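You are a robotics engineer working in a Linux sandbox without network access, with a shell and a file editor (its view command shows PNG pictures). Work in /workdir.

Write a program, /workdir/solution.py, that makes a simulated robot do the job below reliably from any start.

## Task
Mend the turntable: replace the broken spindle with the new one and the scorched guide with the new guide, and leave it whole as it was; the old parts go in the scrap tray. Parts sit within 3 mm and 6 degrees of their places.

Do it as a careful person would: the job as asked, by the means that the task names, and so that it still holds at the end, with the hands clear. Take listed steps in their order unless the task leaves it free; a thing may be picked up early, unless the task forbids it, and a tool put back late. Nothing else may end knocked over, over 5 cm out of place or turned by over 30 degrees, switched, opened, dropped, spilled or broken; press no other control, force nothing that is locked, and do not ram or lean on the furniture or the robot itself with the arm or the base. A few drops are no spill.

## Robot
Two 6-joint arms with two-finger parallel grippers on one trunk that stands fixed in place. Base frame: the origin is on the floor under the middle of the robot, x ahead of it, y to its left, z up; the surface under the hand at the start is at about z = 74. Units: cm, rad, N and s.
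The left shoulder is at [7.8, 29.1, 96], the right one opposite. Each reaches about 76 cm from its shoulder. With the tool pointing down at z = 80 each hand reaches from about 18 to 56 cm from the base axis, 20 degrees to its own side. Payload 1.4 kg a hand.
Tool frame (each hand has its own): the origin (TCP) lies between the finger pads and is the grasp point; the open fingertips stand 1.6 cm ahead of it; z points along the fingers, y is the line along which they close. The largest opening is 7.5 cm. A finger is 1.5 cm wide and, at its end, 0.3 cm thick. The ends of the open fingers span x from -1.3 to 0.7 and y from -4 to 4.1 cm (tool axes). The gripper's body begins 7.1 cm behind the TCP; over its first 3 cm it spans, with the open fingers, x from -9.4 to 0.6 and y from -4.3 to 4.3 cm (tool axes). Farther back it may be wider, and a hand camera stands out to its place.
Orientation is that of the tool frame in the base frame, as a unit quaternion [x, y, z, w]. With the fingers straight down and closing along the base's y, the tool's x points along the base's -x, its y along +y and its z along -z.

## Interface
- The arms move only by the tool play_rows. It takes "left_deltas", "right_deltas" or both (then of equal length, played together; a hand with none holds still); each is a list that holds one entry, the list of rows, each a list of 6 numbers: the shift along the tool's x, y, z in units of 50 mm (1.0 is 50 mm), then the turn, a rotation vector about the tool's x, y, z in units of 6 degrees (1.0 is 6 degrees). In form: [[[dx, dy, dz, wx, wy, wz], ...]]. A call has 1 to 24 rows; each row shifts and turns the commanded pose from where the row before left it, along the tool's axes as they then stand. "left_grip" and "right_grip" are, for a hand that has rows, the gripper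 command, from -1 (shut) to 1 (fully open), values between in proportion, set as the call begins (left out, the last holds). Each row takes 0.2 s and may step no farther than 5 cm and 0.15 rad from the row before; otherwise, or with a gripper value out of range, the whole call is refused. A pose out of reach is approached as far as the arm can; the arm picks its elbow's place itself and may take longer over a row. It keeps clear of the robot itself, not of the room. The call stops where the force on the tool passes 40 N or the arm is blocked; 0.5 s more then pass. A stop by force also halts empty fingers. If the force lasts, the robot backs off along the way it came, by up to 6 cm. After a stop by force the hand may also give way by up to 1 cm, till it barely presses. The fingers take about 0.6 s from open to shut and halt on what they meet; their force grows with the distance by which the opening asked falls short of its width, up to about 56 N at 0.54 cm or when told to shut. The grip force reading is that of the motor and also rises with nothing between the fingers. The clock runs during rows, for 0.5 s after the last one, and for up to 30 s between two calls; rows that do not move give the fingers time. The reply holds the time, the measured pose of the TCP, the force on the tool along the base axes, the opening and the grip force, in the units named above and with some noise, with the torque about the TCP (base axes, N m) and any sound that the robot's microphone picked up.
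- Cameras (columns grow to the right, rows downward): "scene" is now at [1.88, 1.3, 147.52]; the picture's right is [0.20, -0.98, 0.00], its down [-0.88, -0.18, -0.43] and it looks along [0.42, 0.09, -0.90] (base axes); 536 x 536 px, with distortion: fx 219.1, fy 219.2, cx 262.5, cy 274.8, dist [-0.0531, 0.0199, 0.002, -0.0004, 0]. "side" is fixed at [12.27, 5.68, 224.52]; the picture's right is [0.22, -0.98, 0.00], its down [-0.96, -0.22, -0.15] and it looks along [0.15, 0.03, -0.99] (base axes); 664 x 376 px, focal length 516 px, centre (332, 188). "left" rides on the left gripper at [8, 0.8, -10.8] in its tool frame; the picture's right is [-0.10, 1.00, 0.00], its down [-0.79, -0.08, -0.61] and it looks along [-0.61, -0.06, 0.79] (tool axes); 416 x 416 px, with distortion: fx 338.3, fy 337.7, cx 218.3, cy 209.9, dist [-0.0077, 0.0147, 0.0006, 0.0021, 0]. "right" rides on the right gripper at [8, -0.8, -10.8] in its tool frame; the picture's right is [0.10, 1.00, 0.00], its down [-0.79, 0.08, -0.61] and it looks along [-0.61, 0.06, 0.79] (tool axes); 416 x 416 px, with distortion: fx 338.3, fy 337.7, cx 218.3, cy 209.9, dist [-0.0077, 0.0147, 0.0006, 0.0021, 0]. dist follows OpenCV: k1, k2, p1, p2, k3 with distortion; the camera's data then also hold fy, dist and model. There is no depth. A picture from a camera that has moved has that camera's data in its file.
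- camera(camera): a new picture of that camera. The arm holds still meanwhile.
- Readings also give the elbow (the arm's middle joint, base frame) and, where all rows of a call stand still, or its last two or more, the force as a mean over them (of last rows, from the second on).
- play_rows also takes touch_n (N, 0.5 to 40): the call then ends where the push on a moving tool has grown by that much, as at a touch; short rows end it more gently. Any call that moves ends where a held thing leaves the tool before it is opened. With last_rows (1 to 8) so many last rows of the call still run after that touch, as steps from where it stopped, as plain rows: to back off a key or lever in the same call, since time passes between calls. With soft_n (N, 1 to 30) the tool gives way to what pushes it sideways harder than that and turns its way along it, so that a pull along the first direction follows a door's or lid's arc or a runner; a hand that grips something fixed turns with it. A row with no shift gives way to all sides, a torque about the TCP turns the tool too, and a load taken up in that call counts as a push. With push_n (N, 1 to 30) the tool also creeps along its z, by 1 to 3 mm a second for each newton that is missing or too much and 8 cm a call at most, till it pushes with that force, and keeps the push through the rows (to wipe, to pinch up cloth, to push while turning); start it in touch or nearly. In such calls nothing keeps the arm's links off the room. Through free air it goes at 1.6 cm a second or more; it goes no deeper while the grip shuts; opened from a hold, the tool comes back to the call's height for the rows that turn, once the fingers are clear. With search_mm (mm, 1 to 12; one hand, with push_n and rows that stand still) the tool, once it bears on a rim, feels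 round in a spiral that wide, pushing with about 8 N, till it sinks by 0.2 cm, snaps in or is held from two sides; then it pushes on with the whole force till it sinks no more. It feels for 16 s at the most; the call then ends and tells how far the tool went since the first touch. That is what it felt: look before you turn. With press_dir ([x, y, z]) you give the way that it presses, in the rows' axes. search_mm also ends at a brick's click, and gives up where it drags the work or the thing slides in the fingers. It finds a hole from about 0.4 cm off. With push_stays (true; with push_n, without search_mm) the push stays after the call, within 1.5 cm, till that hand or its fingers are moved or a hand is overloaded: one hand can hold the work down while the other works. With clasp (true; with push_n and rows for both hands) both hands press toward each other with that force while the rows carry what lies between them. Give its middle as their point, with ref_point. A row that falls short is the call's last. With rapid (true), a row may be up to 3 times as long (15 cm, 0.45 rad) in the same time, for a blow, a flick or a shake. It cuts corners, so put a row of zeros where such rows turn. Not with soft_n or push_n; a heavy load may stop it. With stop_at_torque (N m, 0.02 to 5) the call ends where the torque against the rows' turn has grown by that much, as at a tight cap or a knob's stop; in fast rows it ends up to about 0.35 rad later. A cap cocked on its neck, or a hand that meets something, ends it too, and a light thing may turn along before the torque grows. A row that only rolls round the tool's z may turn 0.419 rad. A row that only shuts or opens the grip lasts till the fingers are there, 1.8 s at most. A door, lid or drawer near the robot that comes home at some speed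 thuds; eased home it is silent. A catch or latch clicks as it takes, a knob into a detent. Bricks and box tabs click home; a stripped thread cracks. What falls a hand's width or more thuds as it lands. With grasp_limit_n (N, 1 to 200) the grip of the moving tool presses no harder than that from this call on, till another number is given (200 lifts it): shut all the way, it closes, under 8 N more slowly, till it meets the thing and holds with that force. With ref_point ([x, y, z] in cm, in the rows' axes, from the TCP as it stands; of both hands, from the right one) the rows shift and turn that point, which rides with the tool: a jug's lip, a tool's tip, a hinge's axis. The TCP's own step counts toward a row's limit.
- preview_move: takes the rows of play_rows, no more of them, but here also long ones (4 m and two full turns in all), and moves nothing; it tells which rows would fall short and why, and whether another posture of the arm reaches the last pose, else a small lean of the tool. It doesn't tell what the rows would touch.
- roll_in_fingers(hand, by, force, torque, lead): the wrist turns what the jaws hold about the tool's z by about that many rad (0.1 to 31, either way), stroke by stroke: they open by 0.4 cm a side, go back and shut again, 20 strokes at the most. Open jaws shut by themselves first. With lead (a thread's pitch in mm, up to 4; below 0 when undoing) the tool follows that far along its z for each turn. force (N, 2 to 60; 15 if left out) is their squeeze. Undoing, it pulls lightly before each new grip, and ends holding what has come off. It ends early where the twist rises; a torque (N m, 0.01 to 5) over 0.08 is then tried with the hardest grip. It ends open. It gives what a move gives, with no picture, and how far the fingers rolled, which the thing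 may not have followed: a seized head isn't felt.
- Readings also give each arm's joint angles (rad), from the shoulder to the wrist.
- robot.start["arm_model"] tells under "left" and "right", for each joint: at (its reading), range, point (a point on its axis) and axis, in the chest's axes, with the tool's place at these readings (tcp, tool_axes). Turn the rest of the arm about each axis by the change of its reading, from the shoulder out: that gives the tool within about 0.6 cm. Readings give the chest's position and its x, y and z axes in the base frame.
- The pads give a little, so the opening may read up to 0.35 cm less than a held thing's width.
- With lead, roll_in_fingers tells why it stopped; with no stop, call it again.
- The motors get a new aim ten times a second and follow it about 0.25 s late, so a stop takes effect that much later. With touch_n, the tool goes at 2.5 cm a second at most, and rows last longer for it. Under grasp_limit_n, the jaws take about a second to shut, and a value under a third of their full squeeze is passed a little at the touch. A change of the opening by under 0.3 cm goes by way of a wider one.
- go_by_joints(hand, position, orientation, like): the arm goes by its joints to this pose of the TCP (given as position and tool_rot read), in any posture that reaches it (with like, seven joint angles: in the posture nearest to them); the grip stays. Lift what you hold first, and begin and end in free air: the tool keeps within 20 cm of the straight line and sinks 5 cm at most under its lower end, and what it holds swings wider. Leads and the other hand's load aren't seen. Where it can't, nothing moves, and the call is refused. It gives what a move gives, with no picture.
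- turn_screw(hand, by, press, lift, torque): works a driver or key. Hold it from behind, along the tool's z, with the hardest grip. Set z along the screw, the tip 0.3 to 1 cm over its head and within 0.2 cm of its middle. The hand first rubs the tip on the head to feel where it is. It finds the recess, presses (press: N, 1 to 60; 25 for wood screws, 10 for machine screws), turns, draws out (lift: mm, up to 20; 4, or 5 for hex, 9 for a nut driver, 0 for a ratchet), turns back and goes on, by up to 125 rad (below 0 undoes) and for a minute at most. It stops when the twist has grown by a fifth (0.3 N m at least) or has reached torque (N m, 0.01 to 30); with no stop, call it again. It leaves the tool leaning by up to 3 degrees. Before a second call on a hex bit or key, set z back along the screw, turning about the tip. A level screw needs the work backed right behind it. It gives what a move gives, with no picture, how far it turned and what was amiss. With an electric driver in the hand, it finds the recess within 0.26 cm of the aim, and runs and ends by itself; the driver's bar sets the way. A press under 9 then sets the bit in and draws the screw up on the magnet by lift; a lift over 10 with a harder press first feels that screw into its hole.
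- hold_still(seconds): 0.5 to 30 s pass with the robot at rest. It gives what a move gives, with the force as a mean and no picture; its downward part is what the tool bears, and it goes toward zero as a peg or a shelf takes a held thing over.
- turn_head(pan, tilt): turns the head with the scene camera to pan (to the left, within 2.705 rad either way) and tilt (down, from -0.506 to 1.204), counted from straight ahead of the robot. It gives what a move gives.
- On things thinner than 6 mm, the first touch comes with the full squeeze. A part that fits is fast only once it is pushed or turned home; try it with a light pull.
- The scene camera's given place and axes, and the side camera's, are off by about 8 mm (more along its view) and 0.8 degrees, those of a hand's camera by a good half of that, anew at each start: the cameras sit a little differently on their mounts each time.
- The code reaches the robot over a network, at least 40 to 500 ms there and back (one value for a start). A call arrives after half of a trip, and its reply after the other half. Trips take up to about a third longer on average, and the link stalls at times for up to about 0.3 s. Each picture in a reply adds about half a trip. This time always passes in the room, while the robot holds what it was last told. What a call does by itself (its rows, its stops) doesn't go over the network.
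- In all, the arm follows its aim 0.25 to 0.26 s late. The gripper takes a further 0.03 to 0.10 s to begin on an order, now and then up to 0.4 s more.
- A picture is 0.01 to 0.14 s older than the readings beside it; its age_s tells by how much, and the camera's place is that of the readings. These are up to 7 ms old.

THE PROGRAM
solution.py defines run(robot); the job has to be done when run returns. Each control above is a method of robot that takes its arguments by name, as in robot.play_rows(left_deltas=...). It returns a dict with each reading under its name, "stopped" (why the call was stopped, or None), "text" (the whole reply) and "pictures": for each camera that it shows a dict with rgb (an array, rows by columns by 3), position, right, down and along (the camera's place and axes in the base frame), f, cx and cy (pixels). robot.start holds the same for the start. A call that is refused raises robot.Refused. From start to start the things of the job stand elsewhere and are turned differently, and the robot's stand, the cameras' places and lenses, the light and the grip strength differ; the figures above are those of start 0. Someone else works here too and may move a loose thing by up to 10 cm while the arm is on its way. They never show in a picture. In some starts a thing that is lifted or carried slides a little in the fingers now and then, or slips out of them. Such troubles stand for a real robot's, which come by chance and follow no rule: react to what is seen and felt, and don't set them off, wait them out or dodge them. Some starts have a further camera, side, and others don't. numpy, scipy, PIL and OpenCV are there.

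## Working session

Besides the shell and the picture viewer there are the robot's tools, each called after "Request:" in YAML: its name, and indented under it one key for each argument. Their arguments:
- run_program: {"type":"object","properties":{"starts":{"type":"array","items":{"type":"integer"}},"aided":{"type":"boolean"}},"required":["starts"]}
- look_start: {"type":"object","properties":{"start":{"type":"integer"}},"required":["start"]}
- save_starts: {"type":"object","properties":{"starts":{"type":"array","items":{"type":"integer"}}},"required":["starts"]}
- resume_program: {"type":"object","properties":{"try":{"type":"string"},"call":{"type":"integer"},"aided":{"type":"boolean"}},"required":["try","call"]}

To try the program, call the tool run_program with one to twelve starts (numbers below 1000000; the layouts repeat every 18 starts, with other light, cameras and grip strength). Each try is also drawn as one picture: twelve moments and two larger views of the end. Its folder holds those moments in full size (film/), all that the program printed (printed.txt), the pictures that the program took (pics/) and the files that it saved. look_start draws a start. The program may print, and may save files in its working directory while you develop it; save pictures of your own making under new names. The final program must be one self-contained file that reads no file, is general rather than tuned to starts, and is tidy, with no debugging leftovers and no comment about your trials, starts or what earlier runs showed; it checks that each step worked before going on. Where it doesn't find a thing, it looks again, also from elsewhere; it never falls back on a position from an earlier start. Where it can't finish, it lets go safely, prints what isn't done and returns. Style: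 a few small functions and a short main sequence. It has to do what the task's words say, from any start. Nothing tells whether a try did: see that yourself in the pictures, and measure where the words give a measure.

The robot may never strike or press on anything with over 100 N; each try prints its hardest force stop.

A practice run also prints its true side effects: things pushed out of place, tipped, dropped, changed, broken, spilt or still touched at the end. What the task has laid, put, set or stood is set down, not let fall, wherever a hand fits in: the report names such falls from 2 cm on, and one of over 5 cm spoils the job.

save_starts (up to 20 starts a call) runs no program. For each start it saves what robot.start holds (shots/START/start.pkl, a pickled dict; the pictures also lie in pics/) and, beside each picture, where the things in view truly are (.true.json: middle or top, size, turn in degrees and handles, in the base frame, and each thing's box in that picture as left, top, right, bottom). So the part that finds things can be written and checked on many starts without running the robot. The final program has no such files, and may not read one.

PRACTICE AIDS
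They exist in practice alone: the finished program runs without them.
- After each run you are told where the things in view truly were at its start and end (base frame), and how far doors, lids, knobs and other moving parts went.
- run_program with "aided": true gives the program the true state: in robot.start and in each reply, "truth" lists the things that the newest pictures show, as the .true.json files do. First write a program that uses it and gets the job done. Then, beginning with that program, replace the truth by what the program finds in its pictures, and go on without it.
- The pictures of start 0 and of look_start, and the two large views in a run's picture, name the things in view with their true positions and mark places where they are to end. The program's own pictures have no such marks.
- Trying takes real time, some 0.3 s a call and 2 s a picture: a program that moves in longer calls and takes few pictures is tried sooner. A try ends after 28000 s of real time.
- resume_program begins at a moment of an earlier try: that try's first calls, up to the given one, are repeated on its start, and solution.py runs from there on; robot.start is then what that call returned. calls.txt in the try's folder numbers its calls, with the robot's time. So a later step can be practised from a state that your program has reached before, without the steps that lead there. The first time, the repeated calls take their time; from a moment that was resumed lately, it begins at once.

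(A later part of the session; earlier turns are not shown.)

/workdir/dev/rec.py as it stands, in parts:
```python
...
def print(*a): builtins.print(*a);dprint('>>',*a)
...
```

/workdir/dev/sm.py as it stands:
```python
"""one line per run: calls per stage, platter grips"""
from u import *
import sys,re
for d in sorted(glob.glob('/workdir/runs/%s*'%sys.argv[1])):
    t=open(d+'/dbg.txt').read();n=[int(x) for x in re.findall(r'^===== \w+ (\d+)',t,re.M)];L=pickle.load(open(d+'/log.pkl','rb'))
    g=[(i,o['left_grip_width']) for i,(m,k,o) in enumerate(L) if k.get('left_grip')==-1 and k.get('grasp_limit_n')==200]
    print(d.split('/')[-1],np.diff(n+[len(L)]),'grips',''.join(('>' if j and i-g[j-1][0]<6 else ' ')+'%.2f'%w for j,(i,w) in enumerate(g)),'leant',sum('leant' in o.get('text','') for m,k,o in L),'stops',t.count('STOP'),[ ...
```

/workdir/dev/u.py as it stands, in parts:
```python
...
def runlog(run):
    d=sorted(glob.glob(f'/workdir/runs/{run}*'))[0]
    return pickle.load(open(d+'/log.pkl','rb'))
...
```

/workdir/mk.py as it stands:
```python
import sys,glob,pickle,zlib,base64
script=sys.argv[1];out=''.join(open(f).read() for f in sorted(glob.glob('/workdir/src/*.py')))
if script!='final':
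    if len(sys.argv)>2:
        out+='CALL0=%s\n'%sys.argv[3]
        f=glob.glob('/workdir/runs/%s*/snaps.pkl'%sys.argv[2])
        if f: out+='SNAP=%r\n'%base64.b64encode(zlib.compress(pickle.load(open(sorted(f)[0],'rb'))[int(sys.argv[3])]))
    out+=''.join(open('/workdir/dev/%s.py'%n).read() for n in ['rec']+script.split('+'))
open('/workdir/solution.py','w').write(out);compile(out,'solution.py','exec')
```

```bash
cd /workdir && grep -B7 -A9 "way is blocked" runs/052_start148/dbg.txt | cut -c1-170; echo; grep -B7 -A3 "way is blocked" runs/052_start154/dbg.txt | cut -c1-170; cd dev; python sm.py 052 | cut -c1-160; grep -h MISFIT ../runs/052*/dbg.txt | cut -c1-100
```

```text
#194 t338 l to [51.7 30.2 78.1] err [-0.04  0.33  0.  ] [ 0.1 -0.2  0.4] trim 3 Fz 0.3 w 1.94   
#195 t339 l to [51.7 30.2 78.1] err [-0.08  0.14  0.09] [0.1 0.3 0.1] trim 3 Fz 0.7 w 1.94   
   pic 197 l new guide OK 0.89/63 chi 1 [51.34 22.78 74.95] yaw 49.4 tilt 0.1  TRUE [52.1, 22.5, 74.7] -71.0 0
#198 t343 l to [52.5 30.  76.5] err [-0.03  0.11 -0.04] [ 0.  -0.1  0.2] trim 3 Fz -0.3 w 1.94   
#200 t348 l to [52.4 30.  79.4] err [-0.22 -0.07 -0.25] [0.1 0.4 0. ] trim 4 Fz -1.1 w 0.28   
   pic 202 l new guide OK 1.00/41 chi 0 [51.12 22.76 77.65] yaw 49.4 tilt 0.3  TRUE [51.8, 22.6, 77.4] -71.0 0
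#205 t356 l to [44.6 -0.5 83.9] err [0.48 0.81 1.89] [ 0.   0.3 -1.2] trim 0 Fz 0.1 w 0.28  STOP None 
>> new guide: its way is blocked; trying again
#207 t363 l to [52.3 30.  79.4] err [-0.1  -0.1  -0.26] [0.1 0.2 0.2] trim 1 Fz -1.3 w 0.28   
   pic 209 l new guide OK 1.00/41 chi 0 [51.2  22.73 77.68] yaw 49.4 tilt 0.7  TRUE [52.0, 22.8, 77.4] -71.0 1
#210 t366 l to [52.9 30.  77.6] err [ 0.04 -0.01  0.09] [ 0.1 -0.1  0. ] trim 1 Fz -0.7 w 0.28   
#211 t369 l to [52.3 30.  76.2] err [0.07 0.   0.06] [ 0.  -0.2 -0. ] trim 1 Fz 1.7 w 0.28 1.0  
#213 t374 l to [51.  30.2 82.4] err [-0.11 -0.12  0.03] [ 0.1  0.2 -0.3] trim 2 Fz -0.6 w 1.88   
#214 t378 r to [ 32. -42.  97.] err [-0.36  0.09 -0.31] [-0.   0.5 -0. ] trim 7 Fz -0.3 w 1.88   
#215 t382 l to [49.2 22.3 87.2] err [-0.08  0.3   0.2 ] [-0.3  0.1  0.2] trim 2 Fz -1.1 w 1.88   
   pic 217 l new guide OK 0.91/140 chi 0 [51.38 22.75 74.88] yaw 49.5 tilt 0.0  TRUE [52.2, 22.7, 74.7] -71.0 0
#219 t390 r to [ 38.1 -19.3 103.2] err [ 0.27 -0.04  0.44] [ 0.5 -0.9 -0. ] trim 9 Fz 2.8 w 1.88   

   pic 149 l new spindle NO 0.41/38 chi 4 [ 35.41 -22.85  76.23] yaw -153.8 tilt 59.0  TRUE [37.0, -23.4, 75.2] -140.0 57
   pic 149 l new spindle OK* 0.62/56 chi 1 [ 35.4  -22.85  76.24] yaw -153.9 tilt 58.9  TRUE [37.0, -23.4, 75.2] -140.0 57
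#150 t285 l to [ 35.  -22.6  76.2] err [-0.17  0.23 -0.07] [ 0.5  0.2 -0. ] trim 9 Fz 0.0 w 7.0   
#151 t287 l to [ 35.  -22.6  76.2] err [-0.03 -0.11  0.03] [-0.2 -0.1 -0. ] trim 11 Fz 0.0 w 7.0   
#153 t292 l to [ 35.  -22.6  79.3] err [-0.16  0.07 -0.52] [ 0.7  0.4 -0. ] trim 5 Fz -0.3 w 5.14   
   pic 155 l new spindle NO 0.27/25 chi 10 [ 35.24 -22.78  78.72] yaw -154.1 tilt 58.2  TRUE [36.8, -23.4, 77.8] -142.0 52
   pic 155 l new spindle OK* 0.91/82 chi 16 [ 35.16 -22.63  79.04] yaw -147.8 tilt 53.1  TRUE [36.8, -23.4, 77.8] -142.0 52
>> new spindle: its way is blocked; trying again
#156 t302 l to [ 35.1 -22.7  78.9] err [ 0.09 -0.22  0.28] [-0.6 -0.2 -0. ] trim 7 Fz 0.8 w 5.14   
   pic 158 l new spindle NO 0.12/13 chi 11 [ 35.49 -23.07  79.53] yaw -153.7 tilt 59.5  TRUE [37.4, -23.8, 78.4] -141.0 58
   pic 158 l new spindle OK* 0.99/89 chi 0 [ 35.43 -23.02  79.53] yaw -154.0 tilt 58.1  TRUE [37.4, -23.8, 78.4] -141.0 58
052_start126 [45 37  3 73 73 49 11  2] grips  0.40>0.78>0.43 0.62 leant 0 stops 0 ['pop', 'snap']
052_start128 [40 36  3 97 87 63 11  2] grips  1.03>0.40 0.43>0.46>0.46>0.49 leant 0 stops 0 ['pop', 'snap']
052_start142 [43 27  3 72 78 57 11  2] grips  0.47 0.45>0.43>0.47 leant 0 stops 0 ['pop', 'snap']
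052_start143 [39 33  3 70 82 44 12  2] grips  0.46>0.49 0.54 leant 0 stops 0 ['pop', 'snap']
052_start144 [ 44  30   3  71 110  58  11   2] grips  0.50 0.55 leant 0 stops 1 ['pop', 'snap']
052_start145 [42 33  3 72 83 48 11  2] grips  0.45>0.53 0.56 leant 0 stops 0 ['pop', 'snap']
052_start146 [41 32  3 71 81 71 11  2] grips  1.20>0.45 0.67 0.50 leant 0 stops 0 ['pop', 'snap']
052_start147 [ 39  35   3 112  75  96  11   2] grips  0.86>0.42 0.62 0.56 leant 0 stops 0 ['pop', 'snap']
052_start148 [ 39  34   3  70 113  93  11   2] grips  1.18>0.42 0.52 0.48 leant 0 stops 1 ['pop', 'snap']
052_start149 [ 40  30   3 278] grips  0.48 leant 0 stops 1 ['pop']
052_start150 [39 28  3 71 83 50 11  2] grips  0.51 0.57 leant 0 stops 0 ['pop', 'snap']
052_start154 [ 40  31   3 224  81 193  11   2] grips  0.42>0.49 0.53 0.45>0.42>0.94>0.98>0.49 0.42>0.49 leant 0 stops 0 ['pop', 'snap']
>> MISFIT [0.07 0.01] [[38.0, 8.0, 81.1], [38.0, 7.9, 79.2]]
>> MISFIT [0.08 0.13] [[48.0, 3.0, 81.1], [48.0, 3.1, 79.2]]
>> MISFIT [0.17 0.11] [[37.8, 13.0, 81.1], [37.9, 13.0, 79.2]]
>> MISFIT [0.18 0.15] [[42.8, 13.0, 81.1], [42.9, 13.1, 79.2]]
>> MISFIT [0.06 0.08] [[38.0, 8.0, 81.1], [37.9, 7.9, 79.2]]
>> MISFIT [0.16 0.1 ] [[37.9, 12.8, 81.1], [37.9, 12.9, 79.2]]
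>> MISFIT [0.08 0.03] [[47.9, 3.0, 81.1], [48.0, 3.0, 79.2]]
>> MISFIT [0.38 0.14] [[43.3, 2.7, 81.1], [43.0, 3.0, 79.2]]
>> MISFIT [0.1  0.07] [[42.9, 3.0, 81.1], [43.0, 3.0, 79.2]]
>> MISFIT [0.4  0.07] [[48.3, -7.2, 81.1], [48.0, -7.1, 79.2]]
>> MISFIT [0.11 0.12] [[48.1, -6.9, 81.1], [47.9, -7.1, 79.2]]
>> MISFIT [0.08 0.07] [[42.9, -2.0, 81.1], [43.0, -2.0, 79.2]]
>> MISFIT [0.29 0.24] [[48.2, 12.8, 81.1], [48.1, 12.9, 79.2]]
>> MISFIT [0.1  0.15] [[47.9, 12.9, 81.1], [47.9, 12.9, 79.2]]
```

```bash
cd /workdir/dev && python - <<'EOF'
from u import *
L=runlog('052_start148')
for i in (203,204):
    print(L[i][2]['text'][:420].replace('\n',' | '));print(L[i][2]['left_joint angles'])
EOF
grep -A75 "===== put_platter_back" ../runs/052_start154/dbg.txt | grep -v "base OK\|new spindle" | cut -c1-175
```

```text
t: 354.4 | left_position: [45.72, -0.13, 86.22] | left_tool_rot: [-0.11, 0.967, 0.04, 0.227] | left_contact_force: [-4.8, 4.3, -0.4] | left_ft_torque: [-0.01, -0.02, -0.05] | left_grip_width: 0.28 | left_gripper_force: 32.2 | left_joint angles: [0.712, 0.817, 0.0, 1.148, 0.913, 1.958, 0.887] | left_elbow: [22.1, 16.09, 114.1] | right_position: [43.37, -15.96, 98.35] | right_tool_rot: [-0.334, 0.931, 0.136, 0.054] | right_contact_force: [-
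[0.712, 0.817, 0.0, 1.148, 0.913, 1.958, 0.887]
t: 355.2 | left_position: [45.4, -0.49, 86.18] | left_tool_rot: [-0.125, 0.965, 0.042, 0.226] | left_contact_force: [-6.7, 6.0, -1.7] | left_ft_torque: [0.02, -0.01, -0.05] | left_grip_width: 0.28 | left_gripper_force: 32.5 | left_joint angles: [0.723, 0.822, 0.0, 1.138, 0.93, 1.967, 0.929] | left_elbow: [21.99, 15.91, 113.99] | left hand out of reach, approached as far as the arm can: row 1 (row 1: the arm would meet the other arm; s
[0.723, 0.822, 0.0, 1.138, 0.93, 1.967, 0.929]
===== put_platter_back 379
#380 t693 r to [ 32. -42.  97.] err [-0.5   0.42 -0.12] [ 0.   0.9 -0.3] trim 9 Fz -0.2 w 1.89   
#381 t696 l to [39.7 58.  95.3] err [-0.07 -0.02 -0.02] [-0.1  0.1 -0.2] trim 4 Fz -0.7 w 1.89   
   pic 383 l glass platter OK 1.00/85 chi 1 [45.77 64.27 76.3 ] yaw 9.9 tilt 0.3  TRUE [46.1, 64.0, 75.2] -78.0 0
#384 t702 r to [ 39.    1.8 100.9] err [ 0.3  -0.05  0.21] [0.1 0.  0.2] trim 23 Fz -0.4 w 1.89   
#388 t708 l to [32.6 70.  79.9] err [-0.2   0.28  0.05] [-0.2 -0.1  0.6] trim 5 Fz -0.4 w 2.38   
#389 t710 l to [34.1 69.9 77.6] err [-0.13  0.08  0.16] [-0.  -0.3  0.1] trim 5 Fz -0.4 w 2.38   
#390 t712 l to [34.1 69.9 77.6] err [ 0.04 -0.02  0.1 ] [-0.  -0.1  0.1] trim 5 Fz -0.4 w 2.38   
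#391 t714 l to [35.  69.9 76.1] err [0.02 0.1  0.17] [ 0.1 -0.2  0.1] trim 6 Fz -0.8 w 2.38   
#392 t716 l to [35.  69.9 76.1] err [0.01 0.07 0.15] [ 0.  -0.1  0.1] trim 6 Fz -0.5 w 2.38   
#394 t720 l to [35.  69.9 78.7] err [0.18 0.18 0.19] [ 0.3 -0.3 -0. ] trim 6 Fz -5.8 w 0.53   
#395 t723 l to [35.  69.9 80.4] err [0.13 0.15 0.09] [ 0.4 -0.4 -0. ] trim 6 Fz -5.1 w 0.53   
#398 t735 l to [37.9 20.7 86.4] err [ 0.13 -0.2   0.1 ] [-0.  -0.7 -0.1] trim 6 Fz -5.7 w 0.53   
   pic 400 r glass platter OK 1.00/75 chi 2 [47.26 12.76 86.77] yaw -0.7 tilt 1.9 rel [ 0.01 -0.08  7.8 ] TRUE [48.1, 12.7, 85.5] -89.0 2
#401 t740 l to [38.2 20.6 82.9] err [0.13 0.01 0.18] [-0.6 -0.2  0.1] trim 6 Fz -4.8 w 0.49   
#402 t742 l to [38.3 20.6 82.7] err [-0.08  0.03 -0.01] [0. 0. 0.] trim 7 Fz -5.0 w 0.49   
#403 t743 l to [38.3 20.6 82.7] err [0.   0.02 0.05] [-0.  -0.1  0. ] trim 8 Fz -5.6 w 0.49   
   pic 405 r glass platter OK 1.00/94 chi 5 [47.55 12.77 82.94] yaw -0.6 tilt 1.7 rel [ 0.3  -0.07  3.97] TRUE [48.4, 12.9, 81.7] -89.0 1
#406 t746 l to [38.3 20.6 82.8] err [-0.27  0.02 -0.11] [ 0.1  0.5 -0. ] trim 8 Fz -5.1 w 0.49   
#407 t747 l to [38.3 20.6 82.9] err [-0.27  0.02 -0.14] [ 0.   0.3 -0. ] trim 9 Fz -6.8 w 0.49   
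#408 t748 l to [38.3 20.6 82.9] err [-0.31  0.02 -0.16] [ 0.1  0.4 -0. ] trim 9 Fz -5.9 w 0.49   
#409 t750 l to [38.3 20.6 82.9] err [-0.27  0.02 -0.14] [ 0.   0.3 -0. ] trim 10 Fz -6.3 w 0.49   
#410 t751 l to [38.3 20.6 82.9] err [-0.12 -0.01 -0.03] [ 0.   0.1 -0. ] trim 10 Fz -5.0 w 0.49   
#411 t752 l to [38.3 20.6 82.9] err [-0.03 -0.02 -0.01] [ 0.  0. -0.] trim 10 Fz -5.6 w 0.49   
   pic 413 r glass platter OK 1.00/90 chi 2 [47.53 12.71 83.16] yaw -0.7 tilt 1.8 rel [ 0.29 -0.13  4.19] TRUE [48.4, 12.8, 82.0] -89.0 1
#414 t755 l to [38.2 20.7 82.9] err [ 0.04 -0.08  0.08] [-0.  -0.1 -0.1] trim 11 Fz -4.6 w 0.49   
#415 t757 l to [38.2 20.7 82.9] err [ 0.04 -0.08  0.08] [-0.  -0.1 -0.1] trim 11 Fz -5.9 w 0.49   
#416 t758 l to [38.2 20.7 82.9] err [ 0.05 -0.06  0.08] [-0.  -0.1 -0.1] trim 12 Fz -4.8 w 0.49   
#417 t759 l to [38.2 20.7 82.9] err [0.04 0.01 0.02] [-0. -0.  0.] trim 11 Fz -4.6 w 0.49   
#418 t762 l to [37.9 20.7 82. ] err [ 0.09 -0.01  0.06] [-0.  -0.2  0. ] trim 11 Fz -1.5 w 0.49 1.0  
#419 t764 l to [38.  20.7 82.1] err [-0.16  0.05 -0.11] [ 0.5  0.3 -0.2] trim 6 Fz 0.3 w 0.45 0  
#421 t770 l to [36.3 21.2 88.1] err [-0.28 -0.11 -0.23] [-0.   0.7 -0.2] trim 7 Fz -1.4 w 2.45   
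#422 t774 l to [32. 42. 97.] err [ 0.13 -0.08 -0.16] [-0.   0.  -0.2] trim 5 Fz -1.4 w 2.45   
   pic 424 r glass platter OK 1.00/103 chi 1 [47.41 12.63 82.25] yaw -0.6 tilt 0.6 rel [ 0.18 -0.23  3.28] TRUE [48.2, 12.8, 81.1] -89.0 0
   sight 426 glass platter 1.00/103 [ 0.16 -0.24  3.3 ] yaw -0.2 tilt 0.7
   sight 426 new guide 0.70/106 [ 0.11 -0.15  0.83] yaw 80.3 tilt 1.2
#427 t781 l to [43.  15.1 94.8] err [-0.32 -0.25  0.13] [ 0.   0.1 -0.6] trim 6 Fz 0.4 w 2.45   
   sight 429 glass platter 0.93/54 [ 0.3  -0.15  3.39] yaw -0.2 tilt 0.6
   sight 429 new guide 0.68/104 [0.17 0.1  0.3 ] yaw 80.5 tilt 1.3
>> MISFIT [0.29 0.24] [[48.2, 12.8, 81.1], [48.1, 12.9, 79.2]]
#430 t786 l to [32. 42. 97.] err [ 0.31  0.06 -0.04] [ 0.1  0.3 -0.1] trim 7 Fz 0.3 w 2.45   
   pic 432 r glass platter OK 1.00/103 chi 0 [47.4  12.61 82.29] yaw -0.6 tilt 0.7 rel [ 0.15 -0.25  3.32] TRUE [48.2, 12.8, 81.1] -89.0 0
#433 t790 l to [ 31.8  48.2 102.4] err [0.12 0.03 0.11] [ 0.4  0.  -0.1] trim 7 Fz 1.5 w 2.45   
#436 t793 l to [ 27.7  56.4 102.4] err [0.02 0.23 0.05] [0.3 0.  0.2] trim 8 Fz -1.6 w 2.45   
#439 t800 r to [ 32. -42.  97.] err [ 0.16 -0.26 -0.62] [-0.2  0.2 -0.3] trim 14 Fz -1.4 w 1.89   
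#441 t805 l to [35.9 21.1 85.9] err [-0.21  0.35  0.08] [0.  0.3 0.1] trim 11 Fz -1.1 w 2.45   
#442 t808 l to [37.2 20.7 83.6] err [-0.1   0.19 -0.03] [-0.  -0.2  0.1] trim 9 Fz -1.0 w 2.45   
#443 t809 l to [37.2 20.7 83.6] err [-0.27  0.08 -0.1 ] [-0.   0.2  0.2] trim 9 Fz -1.1 w 2.45   
#444 t810 l to [37.2 20.7 83.6] err [-0.2   0.04 -0.04] [-0.1  0.1  0.1] trim 8 Fz -0.4 w 2.45   
#445 t812 l to [38.1 20.4 82. ] err [0.05 0.13 0.02] [ 0.1 -0.1  0.1] trim 8 Fz 0.1 w 2.45   
#448 t817 l to [38.1 20.4 81.8] err [ 0.17 -0.01  0.13] [ 0.2 -0.4 -0.1] trim 8 Fz 0.0 w 2.34   
#449 t818 l to [38.1 20.4 81.8] err [-0.   -0.03  0.04] [ 0.1 -0.1 -0.2] trim 8 Fz -0.8 w 2.34   
#452 t823 l to [38.1 20.4 81.6] err [0.19 0.08 0.22] [-0.  -0.6  0.3] trim 8 Fz 0.2 w 2.42   
#453 t824 l to [38.1 20.4 81.6] err [0.15 0.09 0.19] [-0.  -0.5  0.3] trim 9 Fz 0.4 w 2.42   
#456 t833 l to [38.1 20.4 81.8] err [-0.03 -0.07  0.05] [-0.1  0.1 -0.1] trim 10 Fz 0.4 w 2.45   
#459 t841 l to [38.1 20.4 82. ] err [-0.15 -0.11 -0.13] [-0.4  0.4  0.1] trim 9 Fz 0.1 w 2.38   
#460 t843 l to [38.1 20.4 82. ] err [-0.11 -0.01 -0.06] [ 0.2  0.  -0.5] trim 9 Fz -0.9 w 2.38   
#462 t849 l to [38.  20.3 84.6] err [-0.29  0.14 -0.28] [-0.2  1.1  0.6] trim 8 Fz -5.0 w 0.49   
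#463 t852 l to [38.  20.3 86.3] err [-0.13 -0.09  0.04] [ 0.1  0.9 -0.3] trim 22 Fz -4.8 w 0.49   
#465 t862 l to [41.2 59.5 80.4] err [ 0.35 -0.16  0.04] [ 0.4 -0.6 -0.6] trim 17 Fz -4.8 w 0.49   
#466 t865 l to [41.5 59.9 77.3] err [0.27 0.08 0.11] [ 0.5 -0.3 -0.2] trim 16 Fz -4.7 w 0.49   
#467 t868 l to [41.4 59.5 76. ] err [0.08 0.16 0.22] [ 0.3 -0.3  0.2] trim 16 Fz -1.0 w 0.49 1.0  
#468 t870 l to [41.4 59.7 76.2] err [0.03 0.   0.04] [ 0.  -0.1  0.1] trim 8 Fz 2.6 w 0.45 0  
#470 t875 l to [39.7 60.1 82.2] err [ 0.1  -0.23 -0.06] [-0.   0.1 -0.1] trim 7 Fz -1.2 w 2.38   
#471 t878 l to [43.3 47.5 95.3] err [ 0.43 -0.29 -0.04] [-0.  -0.6 -0.3] trim 5 Fz 0.0 w 2.38   
```

```bash
cd /workdir && python mk.py z0
```

```text
(no output)
```

Request:
run_program:
  starts: [151,152,153,155,156,157,158,159,167,172,160,161]
  aided: true

```text
start 151: the program ran to its end; ended at 736 s after 334 calls; force stops 0; side effects: none; picture: runs/058_start151/film.png
truly, at the start (base frame, cm): new guide middle [43.3, 41.2, 74.7], turned -71.0 degrees; glass platter middle [43.0, 13.0, 81.1], turned -90.0 degrees; new spindle middle [33.7, -23.4, 75.4], turned 0.0 degrees; scorched guide middle [43.0, 13.0, 79.2], turned -40.0 degrees; scrap top [49.5, -19.0, 74.4], turned -90.0 degrees; drilled block middle [31.5, -12.0, 74.8], turned -90.0 degrees; first new guide wheel middle [45.9, 33.7, 74.7], turned to -0.0 degrees (shut 0.0, open 360.0); third new guide wheel middle [35.4, 42.8, 74.7], turned to -0.0 degrees (shut 0.0, open 360.0); scrap tray middle [49.5, -19.0, 75.5], turned -90.0 degrees; second new guide wheel middle [48.5, 47.3, 74.7], turned to -0.0 degrees (shut 0.0, open 360.0)
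truly, at the end (base frame, cm): new guide middle [43.0, 12.9, 79.2], turned -40.0 degrees; glass platter middle [43.0, 13.0, 81.1], turned -90.0 degrees; new spindle middle [43.0, 12.8, 79.0], turned -90.0 degrees; broken spindle middle [50.0, -19.0, 75.8], turned -89.0 degrees; scorched guide middle [49.8, -18.8, 75.1], turned -45.0 degrees; scrap top [49.5, -19.0, 74.4], turned -90.0 degrees; third scorched guide wheel middle [42.1, -20.9, 75.1], turned to -13.5 degrees (shut 0.0, open 360.0); scrap tray middle [49.5, -19.0, 75.5], turned -90.0 degrees; first scorched guide wheel middle [55.5, -24.5, 75.1], turned to 5.7 degrees (shut 0.0, open 360.0); drilled block middle [31.5, -12.0, 74.8], turned -90.0 degrees; second scorched guide wheel middle [51.9, -11.1, 75.1], turned to -1.4 degrees (shut 0.0, open 360.0)
truly, parts that move: first new guide wheel turns from 0 (shut) to 360 (open) degrees: -0 at the start, -0 to 3.5 on the way, 3.5 at the end; third new guide wheel turns from 0 (shut) to 360 (open) degrees: -0 at the start, -0.8 to -0 on the way, -0.8 at the end; second new guide wheel turns from 0 (shut) to 360 (open) degrees: -0 at the start, -1.3 to -0 on the way, -1.3 at the end; third scorched guide wheel turns from 0 (shut) to 360 (open) degrees: -13.1 at the start, -13.8 to -13.1 on the way, -13.5 at the end; first scorched guide wheel turns from 0 (shut) to 360 (open) degrees: 3.7 at the start, 3.7 to 5.7 on the way, 5.7 at the end; second scorched guide wheel turns from 0 (shut) to 360 (open) degrees: -3.6 at the start, -3.6 to 0.9 on the way, -1.4 at the end

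start 152: the program ran to its end; ended at 583 s after 288 calls; force stops 0; side effects: none; picture: runs/058_start152/film.png
truly, at the start (base frame, cm): new guide middle [44.6, 26.1, 74.7], turned -39.0 degrees; glass platter middle [38.0, -7.0, 81.1], turned -90.0 degrees; new spindle middle [25.4, -26.6, 75.4], turned -170.0 degrees; scorched guide middle [38.0, -7.0, 79.2], turned -40.0 degrees; scrap top [44.5, -39.0, 74.4], turned -90.0 degrees; drilled block middle [26.5, -32.0, 74.8], turned -90.0 degrees; third new guide wheel middle [37.2, 23.2, 74.7], turned to -0.0 degrees (shut 0.0, open 360.0); scrap tray middle [44.5, -39.0, 75.5], turned -90.0 degrees
truly, at the end (base frame, cm): new guide middle [37.9, -7.1, 79.2], turned -41.0 degrees; glass platter middle [37.9, -7.1, 81.1], turned -90.0 degrees; new spindle middle [38.0, -7.2, 79.0], turned -90.0 degrees; broken spindle middle [45.3, -39.3, 75.8], turned -92.0 degrees; scorched guide middle [45.1, -38.9, 75.1], turned -44.0 degrees; scrap top [44.5, -39.0, 74.4], turned -90.0 degrees; third scorched guide wheel middle [37.4, -41.0, 75.1], turned to -6.3 degrees (shut 0.0, open 360.0); drilled block middle [26.5, -32.0, 74.8], turned -90.0 degrees; scrap tray middle [44.5, -39.0, 75.5], turned -90.0 degrees; second scorched guide wheel middle [47.0, -31.1, 75.1], turned to -2.5 degrees (shut 0.0, open 360.0); first scorched guide wheel middle [50.8, -44.5, 75.1], turned to 3.3 degrees (shut 0.0, open 360.0)
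truly, parts that move: third new guide wheel turns from 0 (shut) to 360 (open) degrees: -0 at the start, -1.3 to -0 on the way, -1.3 at the end; first new guide wheel turns from 0 (shut) to 360 (open) degrees: 0 at the start, 0 to 0.1 on the way, 0.1 at the end; second new guide wheel turns from 0 (shut) to 360 (open) degrees: -0 at the start, -1.9 to -0 on the way, -1.9 at the end; third scorched guide wheel turns from 0 (shut) to 360 (open) degrees: -9 at the start, -9 to -6.3 on the way, -6.3 at the end; second scorched guide wheel turns from 0 (shut) to 360 (open) degrees: -4 at the start, -6.1 to -2.5 on the way, -2.5 at the end; first scorched guide wheel turns from 0 (shut) to 360 (open) degrees: 3.2 at the start, 3.2 to 3.3 on the way, 3.3 at the end

start 153: the program ran to its end; ended at 907 s after 503 calls; force stops 0; side effects: none; picture: runs/058_start153/film.png
truly, at the start (base frame, cm): new guide middle [44.1, 22.2, 74.7], turned -64.0 degrees; glass platter middle [43.0, -7.0, 81.1], turned -90.0 degrees; new spindle middle [31.1, -40.5, 75.4], turned -85.0 degrees; scrap top [49.5, -39.0, 74.4], turned -90.0 degrees; drilled block middle [31.5, -32.0, 74.8], turned -90.0 degrees; third new guide wheel middle [36.1, 22.7, 74.7], turned to -0.0 degrees (shut 0.0, open 360.0); first new guide wheel middle [47.6, 15.0, 74.7], turned to -0.0 degrees (shut 0.0, open 360.0); scrap tray middle [49.5, -39.0, 75.5], turned -90.0 degrees; second new guide wheel middle [48.6, 28.8, 74.7], turned to -0.0 degrees (shut 0.0, open 360.0)
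truly, at the end (base frame, cm): new guide middle [42.8, -7.0, 79.2], turned -40.0 degrees; glass platter middle [42.9, -7.0, 81.1], turned -90.0 degrees; new spindle middle [43.0, -7.2, 79.0], turned -90.0 degrees; broken spindle middle [50.4, -39.1, 75.8], turned -92.0 degrees; scorched guide middle [50.2, -38.6, 75.1], turned -45.0 degrees; scrap top [49.5, -39.0, 74.4], turned -90.0 degrees; third scorched guide wheel middle [42.5, -40.6, 75.1], turned to -1.1 degrees (shut 0.0, open 360.0); drilled block middle [31.5, -32.0, 74.8], turned -90.0 degrees; scrap tray middle [49.5, -39.0, 75.5], turned -90.0 degrees; second scorched guide wheel middle [52.3, -30.9, 75.1], turned to -4.8 degrees (shut 0.0, open 360.0); first scorched guide wheel middle [55.8, -44.3, 75.1], turned to 5.2 degrees (shut 0.0, open 360.0)
truly, parts that move: third new guide wheel turns from 0 (shut) to 360 (open) degrees: -0 at the start, -97.9 to 0.3 on the way, -93.1 at the end; first new guide wheel turns from 0 (shut) to 360 (open) degrees: -0 at the start, -1.2 to 0.7 on the way, -0.7 at the end; second new guide wheel turns from 0 (shut) to 360 (open) degrees: -0 at the start, -15 to 1.4 on the way, -15 at the end; third scorched guide wheel turns from 0 (shut) to 360 (open) degrees: -1.2 at the start, -1.2 to -1.1 on the way, -1.1 at the end; second scorched guide wheel turns from 0 (shut) to 360 (open) degrees: -8.9 at the start, -8.9 to -4.8 on the way, -4.8 at the end; first scorched guide wheel turns from 0 (shut) to 360 (open) degrees: 4.9 at the start, 4.9 to 5.2 on the way, 5.2 at the end

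start 155: the program ran to its end; ended at 562 s after 297 calls; force stops 0; side effects: none; picture: runs/058_start155/film.png
truly, at the start (base frame, cm): new guide middle [34.9, 40.6, 74.7], turned -69.0 degrees; glass platter middle [43.0, 8.0, 81.1], turned -90.0 degrees; new spindle middle [30.0, -24.4, 75.4], turned 149.0 degrees; scorched guide middle [43.0, 8.0, 79.2], turned -40.0 degrees; scrap top [49.5, -24.0, 74.4], turned -90.0 degrees; drilled block middle [33.0, -22.6, 74.8], turned -101.0 degrees; first new guide wheel middle [37.8, 33.2, 74.7], turned to 0.0 degrees (shut 0.0, open 360.0); scrap tray middle [49.5, -24.0, 75.5], turned -90.0 degrees
truly, at the end (base frame, cm): new guide middle [43.0, 8.0, 79.2], turned -40.0 degrees; glass platter middle [42.9, 7.9, 81.1], turned -91.0 degrees; new spindle middle [43.0, 7.8, 79.0], turned -89.0 degrees; broken spindle middle [50.1, -24.1, 75.8], turned -90.0 degrees; scorched guide middle [49.6, -23.8, 75.1], turned -45.0 degrees; scrap top [49.5, -24.0, 74.4], turned -90.0 degrees; third scorched guide wheel middle [41.8, -25.8, 75.1], turned to -25.7 degrees (shut 0.0, open 360.0); drilled block middle [33.1, -22.5, 74.8], turned -101.0 degrees; scrap tray middle [49.5, -24.0, 75.5], turned -90.0 degrees; first scorched guide wheel middle [55.2, -29.4, 75.1], turned to 3.1 degrees (shut 0.0, open 360.0); second scorched guide wheel middle [51.6, -16.0, 75.1], turned to 1.9 degrees (shut 0.0, open 360.0)
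truly, parts that move: first new guide wheel turns from 0 (shut) to 360 (open) degrees: 0 at the start, -0.5 to 0.8 on the way, 0.8 at the end; third new guide wheel turns from 0 (shut) to 360 (open) degrees: -0 at the start, -0 to 1.7 on the way, 1.7 at the end; second new guide wheel turns from 0 (shut) to 360 (open) degrees: -0 at the start, -1.5 to -0 on the way, -1.3 at the end; third scorched guide wheel turns from 0 (shut) to 360 (open) degrees: -27 at the start, -27 to -25.7 on the way, -25.7 at the end; second scorched guide wheel turns from 0 (shut) to 360 (open) degrees: 7.4 at the start, 1.9 to 7.4 on the way, 1.9 at the end; first scorched guide wheel turns from 0 (shut) to 360 (open) degrees: -0.9 at the start, -0.9 to 3.4 on the way, 3.1 at the end

start 156: the program ran to its end; ended at 978 s after 459 calls; force stops 0; side effects: none; picture: runs/058_start156/film.png
truly, at the start (base frame, cm): new guide middle [41.6, 25.2, 74.7], turned -82.0 degrees; glass platter middle [48.0, -7.0, 81.1], turned -90.0 degrees; new spindle middle [29.2, -25.8, 75.4], turned -58.0 degrees; scrap top [54.5, -39.0, 74.4], turned -90.0 degrees; drilled block middle [36.5, -32.0, 74.8], turned -90.0 degrees; third new guide wheel middle [34.2, 28.2, 74.7], turned to -0.0 degrees (shut 0.0, open 360.0); scrap tray middle [54.5, -39.0, 75.5], turned -90.0 degrees; second new guide wheel middle [47.9, 30.2, 74.7], turned to -0.0 degrees (shut 0.0, open 360.0)
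truly, at the end (base frame, cm): new guide middle [47.9, -6.9, 79.2], turned -40.0 degrees; glass platter middle [47.9, -6.9, 81.1], turned -88.0 degrees; new spindle middle [48.0, -7.2, 79.0], turned -90.0 degrees; broken spindle middle [55.2, -39.2, 75.8], turned -92.0 degrees; scorched guide middle [55.1, -38.9, 75.1], turned -44.0 degrees; scrap top [54.5, -39.0, 74.4], turned -90.0 degrees; drilled block middle [36.5, -32.0, 74.8], turned -90.0 degrees; third scorched guide wheel middle [47.4, -41.2, 75.1], turned to -44.3 degrees (shut 0.0, open 360.0); scrap tray middle [54.5, -39.0, 75.5], turned -90.0 degrees; second scorched guide wheel middle [57.0, -31.1, 75.1], turned to 5.6 degrees (shut 0.0, open 360.0); first scorched guide wheel middle [60.9, -44.4, 75.1], turned to 4.8 degrees (shut 0.0, open 360.0)
truly, parts that move: third new guide wheel turns from 0 (shut) to 360 (open) degrees: -0 at the start, -0 to 7 on the way, 7 at the end; second new guide wheel turns from 0 (shut) to 360 (open) degrees: -0 at the start, -1.4 to 9.2 on the way, 3.1 at the end; first new guide wheel turns from 0 (shut) to 360 (open) degrees: 0 at the start, 0 to 9.9 on the way, 9.9 at the end; third scorched guide wheel turns from 0 (shut) to 360 (open) degrees: -39 at the start, -44.3 to -39 on the way, -44.3 at the end; second scorched guide wheel turns from 0 (shut) to 360 (open) degrees: 3.4 at the start, 3.4 to 5.6 on the way, 5.6 at the end; first scorched guide wheel turns from 0 (shut) to 360 (open) degrees: 4.8 at the start, 4.8 to 4.8 on the way, 4.8 at the end

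start 157: the program ran to its end; ended at 869 s after 410 calls; force stops 0; side effects: none; picture: runs/058_start157/film.png
truly, at the start (base frame, cm): new guide middle [42.5, 39.4, 74.7], turned -57.0 degrees; glass platter middle [43.0, 8.0, 81.1], turned -90.0 degrees; new spindle middle [26.0, -16.7, 75.4], turned 6.0 degrees; scrap top [49.5, -24.0, 74.4], turned -90.0 degrees; drilled block middle [31.5, -17.0, 74.8], turned -90.0 degrees; first new guide wheel middle [46.9, 32.8, 74.7], turned to 0.0 degrees (shut 0.0, open 360.0); scrap tray middle [49.5, -24.0, 75.5], turned -90.0 degrees
truly, at the end (base frame, cm): new guide middle [43.1, 7.9, 79.2], turned -32.0 degrees; glass platter middle [43.0, 8.0, 81.1], turned -90.0 degrees; new spindle middle [43.0, 7.8, 79.0], turned -90.0 degrees; broken spindle middle [50.5, -24.5, 75.8], turned -90.0 degrees; scorched guide middle [50.1, -23.7, 75.1], turned -31.0 degrees; scrap top [49.5, -24.0, 74.4], turned -90.0 degrees; third scorched guide wheel middle [43.2, -27.6, 75.1], turned to -9.3 degrees (shut 0.0, open 360.0); drilled block middle [31.5, -17.0, 74.8], turned -90.0 degrees; scrap tray middle [49.5, -24.0, 75.5], turned -90.0 degrees; first scorched guide wheel middle [57.0, -27.8, 75.1], turned to 1.2 degrees (shut 0.0, open 360.0); second scorched guide wheel middle [50.2, -15.7, 75.1], turned to -16.6 degrees (shut 0.0, open 360.0)
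truly, parts that move: first new guide wheel turns from 0 (shut) to 360 (open) degrees: 0 at the start, -0.7 to 1.6 on the way, 1.6 at the end; third new guide wheel turns from 0 (shut) to 360 (open) degrees: -0 at the start, -0 to 1.1 on the way, 1.1 at the end; second new guide wheel turns from 0 (shut) to 360 (open) degrees: -0 at the start, -2.2 to -0 on the way, -1.5 at the end; third scorched guide wheel turns from 0 (shut) to 360 (open) degrees: 2.2 at the start, -9.3 to 2.2 on the way, -9.3 at the end; first scorched guide wheel turns from 0 (shut) to 360 (open) degrees: 1.1 at the start, 1.1 to 1.2 on the way, 1.2 at the end; second scorched guide wheel turns from 0 (shut) to 360 (open) degrees: -8.6 at the start, -16.7 to -8.6 on the way, -16.6 at the end

start 158: the program ran to its end; ended at 613 s after 336 calls; force stops 0; side effects: none; picture: runs/058_start158/film.png
truly, at the start (base frame, cm): new guide middle [41.1, 33.1, 74.7], turned -84.0 degrees; glass platter middle [43.0, 3.0, 81.1], turned -90.0 degrees; new spindle middle [29.4, -15.5, 75.4], turned 115.0 degrees; scrap top [49.5, -29.0, 74.4], turned -90.0 degrees; drilled block middle [31.5, -22.0, 74.8], turned -90.0 degrees; scrap tray middle [49.5, -29.0, 75.5], turned -90.0 degrees; first new guide wheel middle [41.9, 25.2, 74.7], turned to -0.0 degrees (shut 0.0, open 360.0)
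truly, at the end (base frame, cm): new guide middle [43.1, 2.9, 79.2], turned -41.0 degrees; glass platter middle [43.0, 3.1, 81.1], turned -90.0 degrees; new spindle middle [43.0, 2.8, 79.0], turned -90.0 degrees; broken spindle middle [50.5, -29.5, 75.8], turned -92.0 degrees; scorched guide middle [49.9, -28.8, 75.1], turned -45.0 degrees; scrap top [49.5, -29.0, 74.4], turned -90.0 degrees; third scorched guide wheel middle [42.2, -30.8, 75.1], turned to -2.4 degrees (shut 0.0, open 360.0); drilled block middle [31.5, -22.0, 74.8], turned -90.0 degrees; scrap tray middle [49.5, -29.0, 75.5], turned -90.0 degrees; first scorched guide wheel middle [55.6, -34.4, 75.1], turned to 5.9 degrees (shut 0.0, open 360.0); second scorched guide wheel middle [52.0, -21.0, 75.1], turned to 31.0 degrees (shut 0.0, open 360.0)
truly, parts that move: first new guide wheel turns from 0 (shut) to 360 (open) degrees: -0 at the start, -0 to 0.2 on the way, 0.2 at the end; second new guide wheel turns from 0 (shut) to 360 (open) degrees: -0 at the start, -0 to 9 on the way, 9 at the end; third new guide wheel turns from 0 (shut) to 360 (open) degrees: -0 at the start, -2.2 to -0 on the way, -2.2 at the end; third scorched guide wheel turns from 0 (shut) to 360 (open) degrees: -0.5 at the start, -2.4 to -0.5 on the way, -2.4 at the end; first scorched guide wheel turns from 0 (shut) to 360 (open) degrees: 3.7 at the start, 3.7 to 5.9 on the way, 5.9 at the end; second scorched guide wheel turns from 0 (shut) to 360 (open) degrees: 30 at the start, 30 to 31 on the way, 31 at the end

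start 159: the program ran to its end; ended at 664 s after 329 calls; force stops 0; side effects: none; picture: runs/058_start159/film.png
truly, at the start (base frame, cm): new guide middle [50.5, 33.9, 74.7], turned -65.0 degrees; glass platter middle [48.0, 3.0, 81.1], turned -90.0 degrees; new spindle middle [36.1, -31.6, 75.4], turned 5.0 degrees; scrap top [54.5, -29.0, 74.4], turned -90.0 degrees; drilled block middle [36.5, -22.0, 74.8], turned -90.0 degrees; third new guide wheel middle [42.6, 34.6, 74.7], turned to -0.0 degrees (shut 0.0, open 360.0); scrap tray middle [54.5, -29.0, 75.5], turned -90.0 degrees; second new guide wheel middle [55.2, 40.4, 74.7], turned to -0.0 degrees (shut 0.0, open 360.0)
truly, at the end (base frame, cm): new guide middle [47.9, 3.0, 79.2], turned -40.0 degrees; glass platter middle [48.1, 3.1, 81.1], turned -90.0 degrees; new spindle middle [48.0, 2.8, 79.0], turned -91.0 degrees; broken spindle middle [55.3, -28.8, 75.8], turned -89.0 degrees; scorched guide middle [55.1, -28.8, 75.1], turned -45.0 degrees; scrap top [54.5, -29.0, 74.4], turned -90.0 degrees; third scorched guide wheel middle [47.4, -30.9, 75.1], turned to -2.3 degrees (shut 0.0, open 360.0); drilled block middle [36.5, -22.0, 74.8], turned -90.0 degrees; scrap tray middle [54.5, -29.0, 75.5], turned -90.0 degrees; first scorched guide wheel middle [60.8, -34.5, 75.1], turned to 13.8 degrees (shut 0.0, open 360.0); second scorched guide wheel middle [57.2, -21.1, 75.1], turned to -0.9 degrees (shut 0.0, open 360.0)
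truly, parts that move: third new guide wheel turns from 0 (shut) to 360 (open) degrees: -0 at the start, -0 to 0.2 on the way, 0.1 at the end; second new guide wheel turns from 0 (shut) to 360 (open) degrees: -0 at the start, -0.6 to -0 on the way, -0.6 at the end; first new guide wheel turns from 0 (shut) to 360 (open) degrees: -0 at the start, -0.1 to 3.3 on the way, 3.3 at the end; third scorched guide wheel turns from 0 (shut) to 360 (open) degrees: -1.3 at the start, -2.3 to -1.3 on the way, -2.3 at the end; first scorched guide wheel turns from 0 (shut) to 360 (open) degrees: 4.9 at the start, 4.9 to 13.8 on the way, 13.8 at the end; second scorched guide wheel turns from 0 (shut) to 360 (open) degrees: 2 at the start, -1.3 to 5.7 on the way, -0.9 at the end

start 167: the program ran to its end; ended at 968 s after 486 calls; force stops 0; side effects: none; picture: runs/058_start167/film.png
truly, at the start (base frame, cm): new guide middle [36.1, 29.0, 74.7], turned -84.0 degrees; glass platter middle [33.0, -2.0, 81.1], turned -90.0 degrees; new spindle middle [21.3, -32.5, 75.4], turned 146.0 degrees; scrap top [39.5, -34.0, 74.4], turned -90.0 degrees; scrap tray middle [39.5, -34.0, 75.5], turned -90.0 degrees; drilled block middle [21.5, -27.0, 74.8], turned -90.0 degrees; first new guide wheel middle [36.9, 21.1, 74.7], turned to 0.0 degrees (shut 0.0, open 360.0); leaflet middle [66.4, 1.4, 87.3], turned -84.0 degrees
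truly, at the end (base frame, cm): new guide middle [32.9, -1.9, 79.2], turned -40.0 degrees; glass platter middle [32.9, -1.9, 81.1], turned -90.0 degrees; new spindle middle [33.0, -2.2, 79.0], turned -89.0 degrees; broken spindle middle [40.3, -34.2, 75.8], turned -91.0 degrees; scorched guide middle [39.8, -33.8, 75.1], turned -45.0 degrees; scrap top [39.5, -34.0, 74.4], turned -90.0 degrees; third scorched guide wheel middle [32.1, -35.9, 75.1], turned to -2.9 degrees (shut 0.0, open 360.0); scrap tray middle [39.5, -34.0, 75.5], turned -90.0 degrees; first scorched guide wheel middle [45.5, -39.5, 75.1], turned to 0.6 degrees (shut 0.0, open 360.0); drilled block middle [21.5, -27.0, 74.8], turned -90.0 degrees; second scorched guide wheel middle [41.9, -26.1, 75.1], turned to -0.2 degrees (shut 0.0, open 360.0)
truly, parts that move: first new guide wheel turns from 0 (shut) to 360 (open) degrees: 0 at the start, 0 to 13.8 on the way, 13.8 at the end; third new guide wheel turns from 0 (shut) to 360 (open) degrees: -0 at the start, -0 to 11.5 on the way, 11.5 at the end; second new guide wheel turns from 0 (shut) to 360 (open) degrees: -0 at the start, -2.5 to 1.1 on the way, 1.1 at the end; third scorched guide wheel turns from 0 (shut) to 360 (open) degrees: -2.2 at the start, -2.9 to -2.2 on the way, -2.9 at the end; second scorched guide wheel turns from 0 (shut) to 360 (open) degrees: -6.5 at the start, -6.6 to -0.2 on the way, -0.2 at the end; first scorched guide wheel turns from 0 (shut) to 360 (open) degrees: -1.3 at the start, -1.3 to 0.6 on the way, 0.6 at the end

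start 172: the program ran to its end; ended at 1029 s after 534 calls; force stops 0; side effects: none; picture: runs/058_start172/film.png
truly, at the start (base frame, cm): new guide middle [46.1, 42.0, 74.7], turned -66.0 degrees; glass platter middle [48.0, 13.0, 81.1], turned -90.0 degrees; new spindle middle [31.5, -14.1, 75.2], turned -95.0 degrees; scrap top [54.5, -19.0, 74.4], turned -90.0 degrees; drilled block middle [36.2, -15.4, 74.8], turned -92.0 degrees; first new guide wheel middle [49.4, 34.7, 74.7], turned to 0.0 degrees (shut 0.0, open 360.0); scrap tray middle [54.5, -19.0, 75.5], turned -90.0 degrees
truly, at the end (base frame, cm): new guide middle [47.9, 12.9, 79.2], turned -41.0 degrees; glass platter middle [48.0, 13.0, 81.1], turned -90.0 degrees; new spindle middle [48.0, 12.8, 79.0], turned -89.0 degrees; broken spindle middle [55.3, -18.7, 75.8], turned -91.0 degrees; scorched guide middle [55.3, -18.6, 75.1], turned -45.0 degrees; scrap top [54.5, -19.0, 74.4], turned -90.0 degrees; third scorched guide wheel middle [47.6, -20.7, 75.1], turned to 5.9 degrees (shut 0.0, open 360.0); drilled block middle [36.2, -15.4, 74.8], turned -92.0 degrees; scrap tray middle [54.5, -19.0, 75.5], turned -90.0 degrees; first scorched guide wheel middle [61.0, -24.2, 75.1], turned to 2.7 degrees (shut 0.0, open 360.0); second scorched guide wheel middle [57.4, -10.9, 75.1], turned to -13.3 degrees (shut 0.0, open 360.0)
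truly, parts that move: first new guide wheel turns from 0 (shut) to 360 (open) degrees: 0 at the start, -53.5 to 43.8 on the way, -31.5 at the end; third new guide wheel turns from 0 (shut) to 360 (open) degrees: -0 at the start, -24.2 to -0 on the way, -23.5 at the end; second new guide wheel turns from 0 (shut) to 360 (open) degrees: -0 at the start, -1075.2 to -0 on the way, -1075.2 at the end; third scorched guide wheel turns from 0 (shut) to 360 (open) degrees: 7.9 at the start, 5.8 to 7.9 on the way, 5.9 at the end; first scorched guide wheel turns from 0 (shut) to 360 (open) degrees: -1.8 at the start, -1.8 to 2.7 on the way, 2.7 at the end; second scorched guide wheel turns from 0 (shut) to 360 (open) degrees: -12.8 at the start, -13.3 to -10.8 on the way, -13.3 at the end
glass platter: it is not between the fingers; trying again

start 160: the program ran to its end; ended at 788 s after 353 calls; force stops 0; side effects: none; picture: runs/058_start160/film.png
truly, at the start (base frame, cm): new guide middle [31.8, 44.0, 74.7], turned -79.0 degrees; glass platter middle [38.0, 13.0, 81.1], turned -90.0 degrees; new spindle middle [25.3, -18.6, 75.4], turned 167.0 degrees; scrap top [44.5, -19.0, 74.4], turned -90.0 degrees; drilled block middle [28.1, -14.9, 74.8], turned -100.0 degrees; first new guide wheel middle [33.3, 36.1, 74.7], turned to 0.0 degrees (shut 0.0, open 360.0); scrap tray middle [44.5, -19.0, 75.5], turned -90.0 degrees; leaflet middle [68.6, 10.3, 87.3], turned -93.0 degrees
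truly, at the end (base frame, cm): new guide middle [38.0, 13.0, 79.2], turned -41.0 degrees; glass platter middle [37.8, 13.0, 81.1], turned -90.0 degrees; new spindle middle [38.0, 12.8, 79.0], turned -90.0 degrees; broken spindle middle [45.0, -19.1, 75.8], turned -99.0 degrees; scorched guide middle [45.0, -19.0, 75.1], turned -46.0 degrees; scrap top [44.5, -19.0, 74.4], turned -90.0 degrees; third scorched guide wheel middle [37.3, -21.0, 75.1], turned to -5.8 degrees (shut 0.0, open 360.0); first scorched guide wheel middle [50.6, -24.7, 75.1], turned to 13.2 degrees (shut 0.0, open 360.0); scrap tray middle [44.5, -19.0, 75.5], turned -90.0 degrees; drilled block middle [28.1, -14.9, 74.8], turned -100.0 degrees; second scorched guide wheel middle [47.2, -11.3, 75.1], turned to 1.6 degrees (shut 0.0, open 360.0)
truly, parts that move: first new guide wheel turns from 0 (shut) to 360 (open) degrees: 0 at the start, 0 to 1.4 on the way, 1.4 at the end; second new guide wheel turns from 0 (shut) to 360 (open) degrees: -0 at the start, -0 to 3.1 on the way, 3.1 at the end; third new guide wheel turns from 0 (shut) to 360 (open) degrees: -0 at the start, -1.8 to -0 on the way, -1.8 at the end; third scorched guide wheel turns from 0 (shut) to 360 (open) degrees: -5.2 at the start, -5.8 to -5.2 on the way, -5.8 at the end; first scorched guide wheel turns from 0 (shut) to 360 (open) degrees: 9.8 at the start, 9.8 to 13.2 on the way, 13.2 at the end; second scorched guide wheel turns from 0 (shut) to 360 (open) degrees: -2 at the start, -3.2 to 1.6 on the way, 1.6 at the end
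scorched guide: it is not between the fingers; trying again
glass platter: it is not between the fingers; trying again

start 161: the program ran to its end; ended at 664 s after 324 calls; force stops 0; side effects: none; picture: runs/058_start161/film.png
truly, at the start (base frame, cm): new guide middle [36.4, 46.1, 74.7], turned -64.0 degrees; glass platter middle [43.0, 13.0, 81.1], turned -90.0 degrees; new spindle middle [29.5, -10.4, 75.4], turned -122.0 degrees; scrap top [49.5, -19.0, 74.4], turned -90.0 degrees; drilled block middle [28.6, -14.9, 74.8], turned -85.0 degrees; first new guide wheel middle [39.9, 38.9, 74.7], turned to -0.0 degrees (shut 0.0, open 360.0); scrap tray middle [49.5, -19.0, 75.5], turned -90.0 degrees; leaflet middle [73.9, 24.5, 87.3], turned -74.0 degrees
truly, at the end (base frame, cm): new guide middle [42.8, 13.0, 79.2], turned -41.0 degrees; glass platter middle [43.0, 13.1, 81.1], turned -91.0 degrees; new spindle middle [43.0, 12.8, 79.0], turned -90.0 degrees; broken spindle middle [50.7, -18.7, 75.8], turned -90.0 degrees; scorched guide middle [50.1, -18.6, 75.1], turned -45.0 degrees; scrap top [49.5, -19.0, 74.4], turned -90.0 degrees; third scorched guide wheel middle [42.4, -20.6, 75.1], turned to -6.4 degrees (shut 0.0, open 360.0); drilled block middle [28.6, -14.9, 74.8], turned -85.0 degrees; scrap tray middle [49.5, -19.0, 75.5], turned -90.0 degrees; first scorched guide wheel middle [55.8, -24.2, 75.1], turned to 4.3 degrees (shut 0.0, open 360.0); second scorched guide wheel middle [52.2, -10.8, 75.1], turned to 9.5 degrees (shut 0.0, open 360.0)
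truly, parts that move: first new guide wheel turns from 0 (shut) to 360 (open) degrees: -0 at the start, -0 to 0.7 on the way, 0.7 at the end; third new guide wheel turns from 0 (shut) to 360 (open) degrees: -0 at the start, -0 to 1.3 on the way, 1.3 at the end; second new guide wheel turns from 0 (shut) to 360 (open) degrees: -0 at the start, -1.1 to -0 on the way, -1.1 at the end; third scorched guide wheel turns from 0 (shut) to 360 (open) degrees: -7.1 at the start, -7.1 to -6.4 on the way, -6.4 at the end; first scorched guide wheel turns from 0 (shut) to 360 (open) degrees: 4.3 at the start, 4.3 to 4.3 on the way, 4.3 at the end; second scorched guide wheel turns from 0 (shut) to 360 (open) degrees: 10.1 at the start, 8.9 to 10.1 on the way, 9.5 at the end
```

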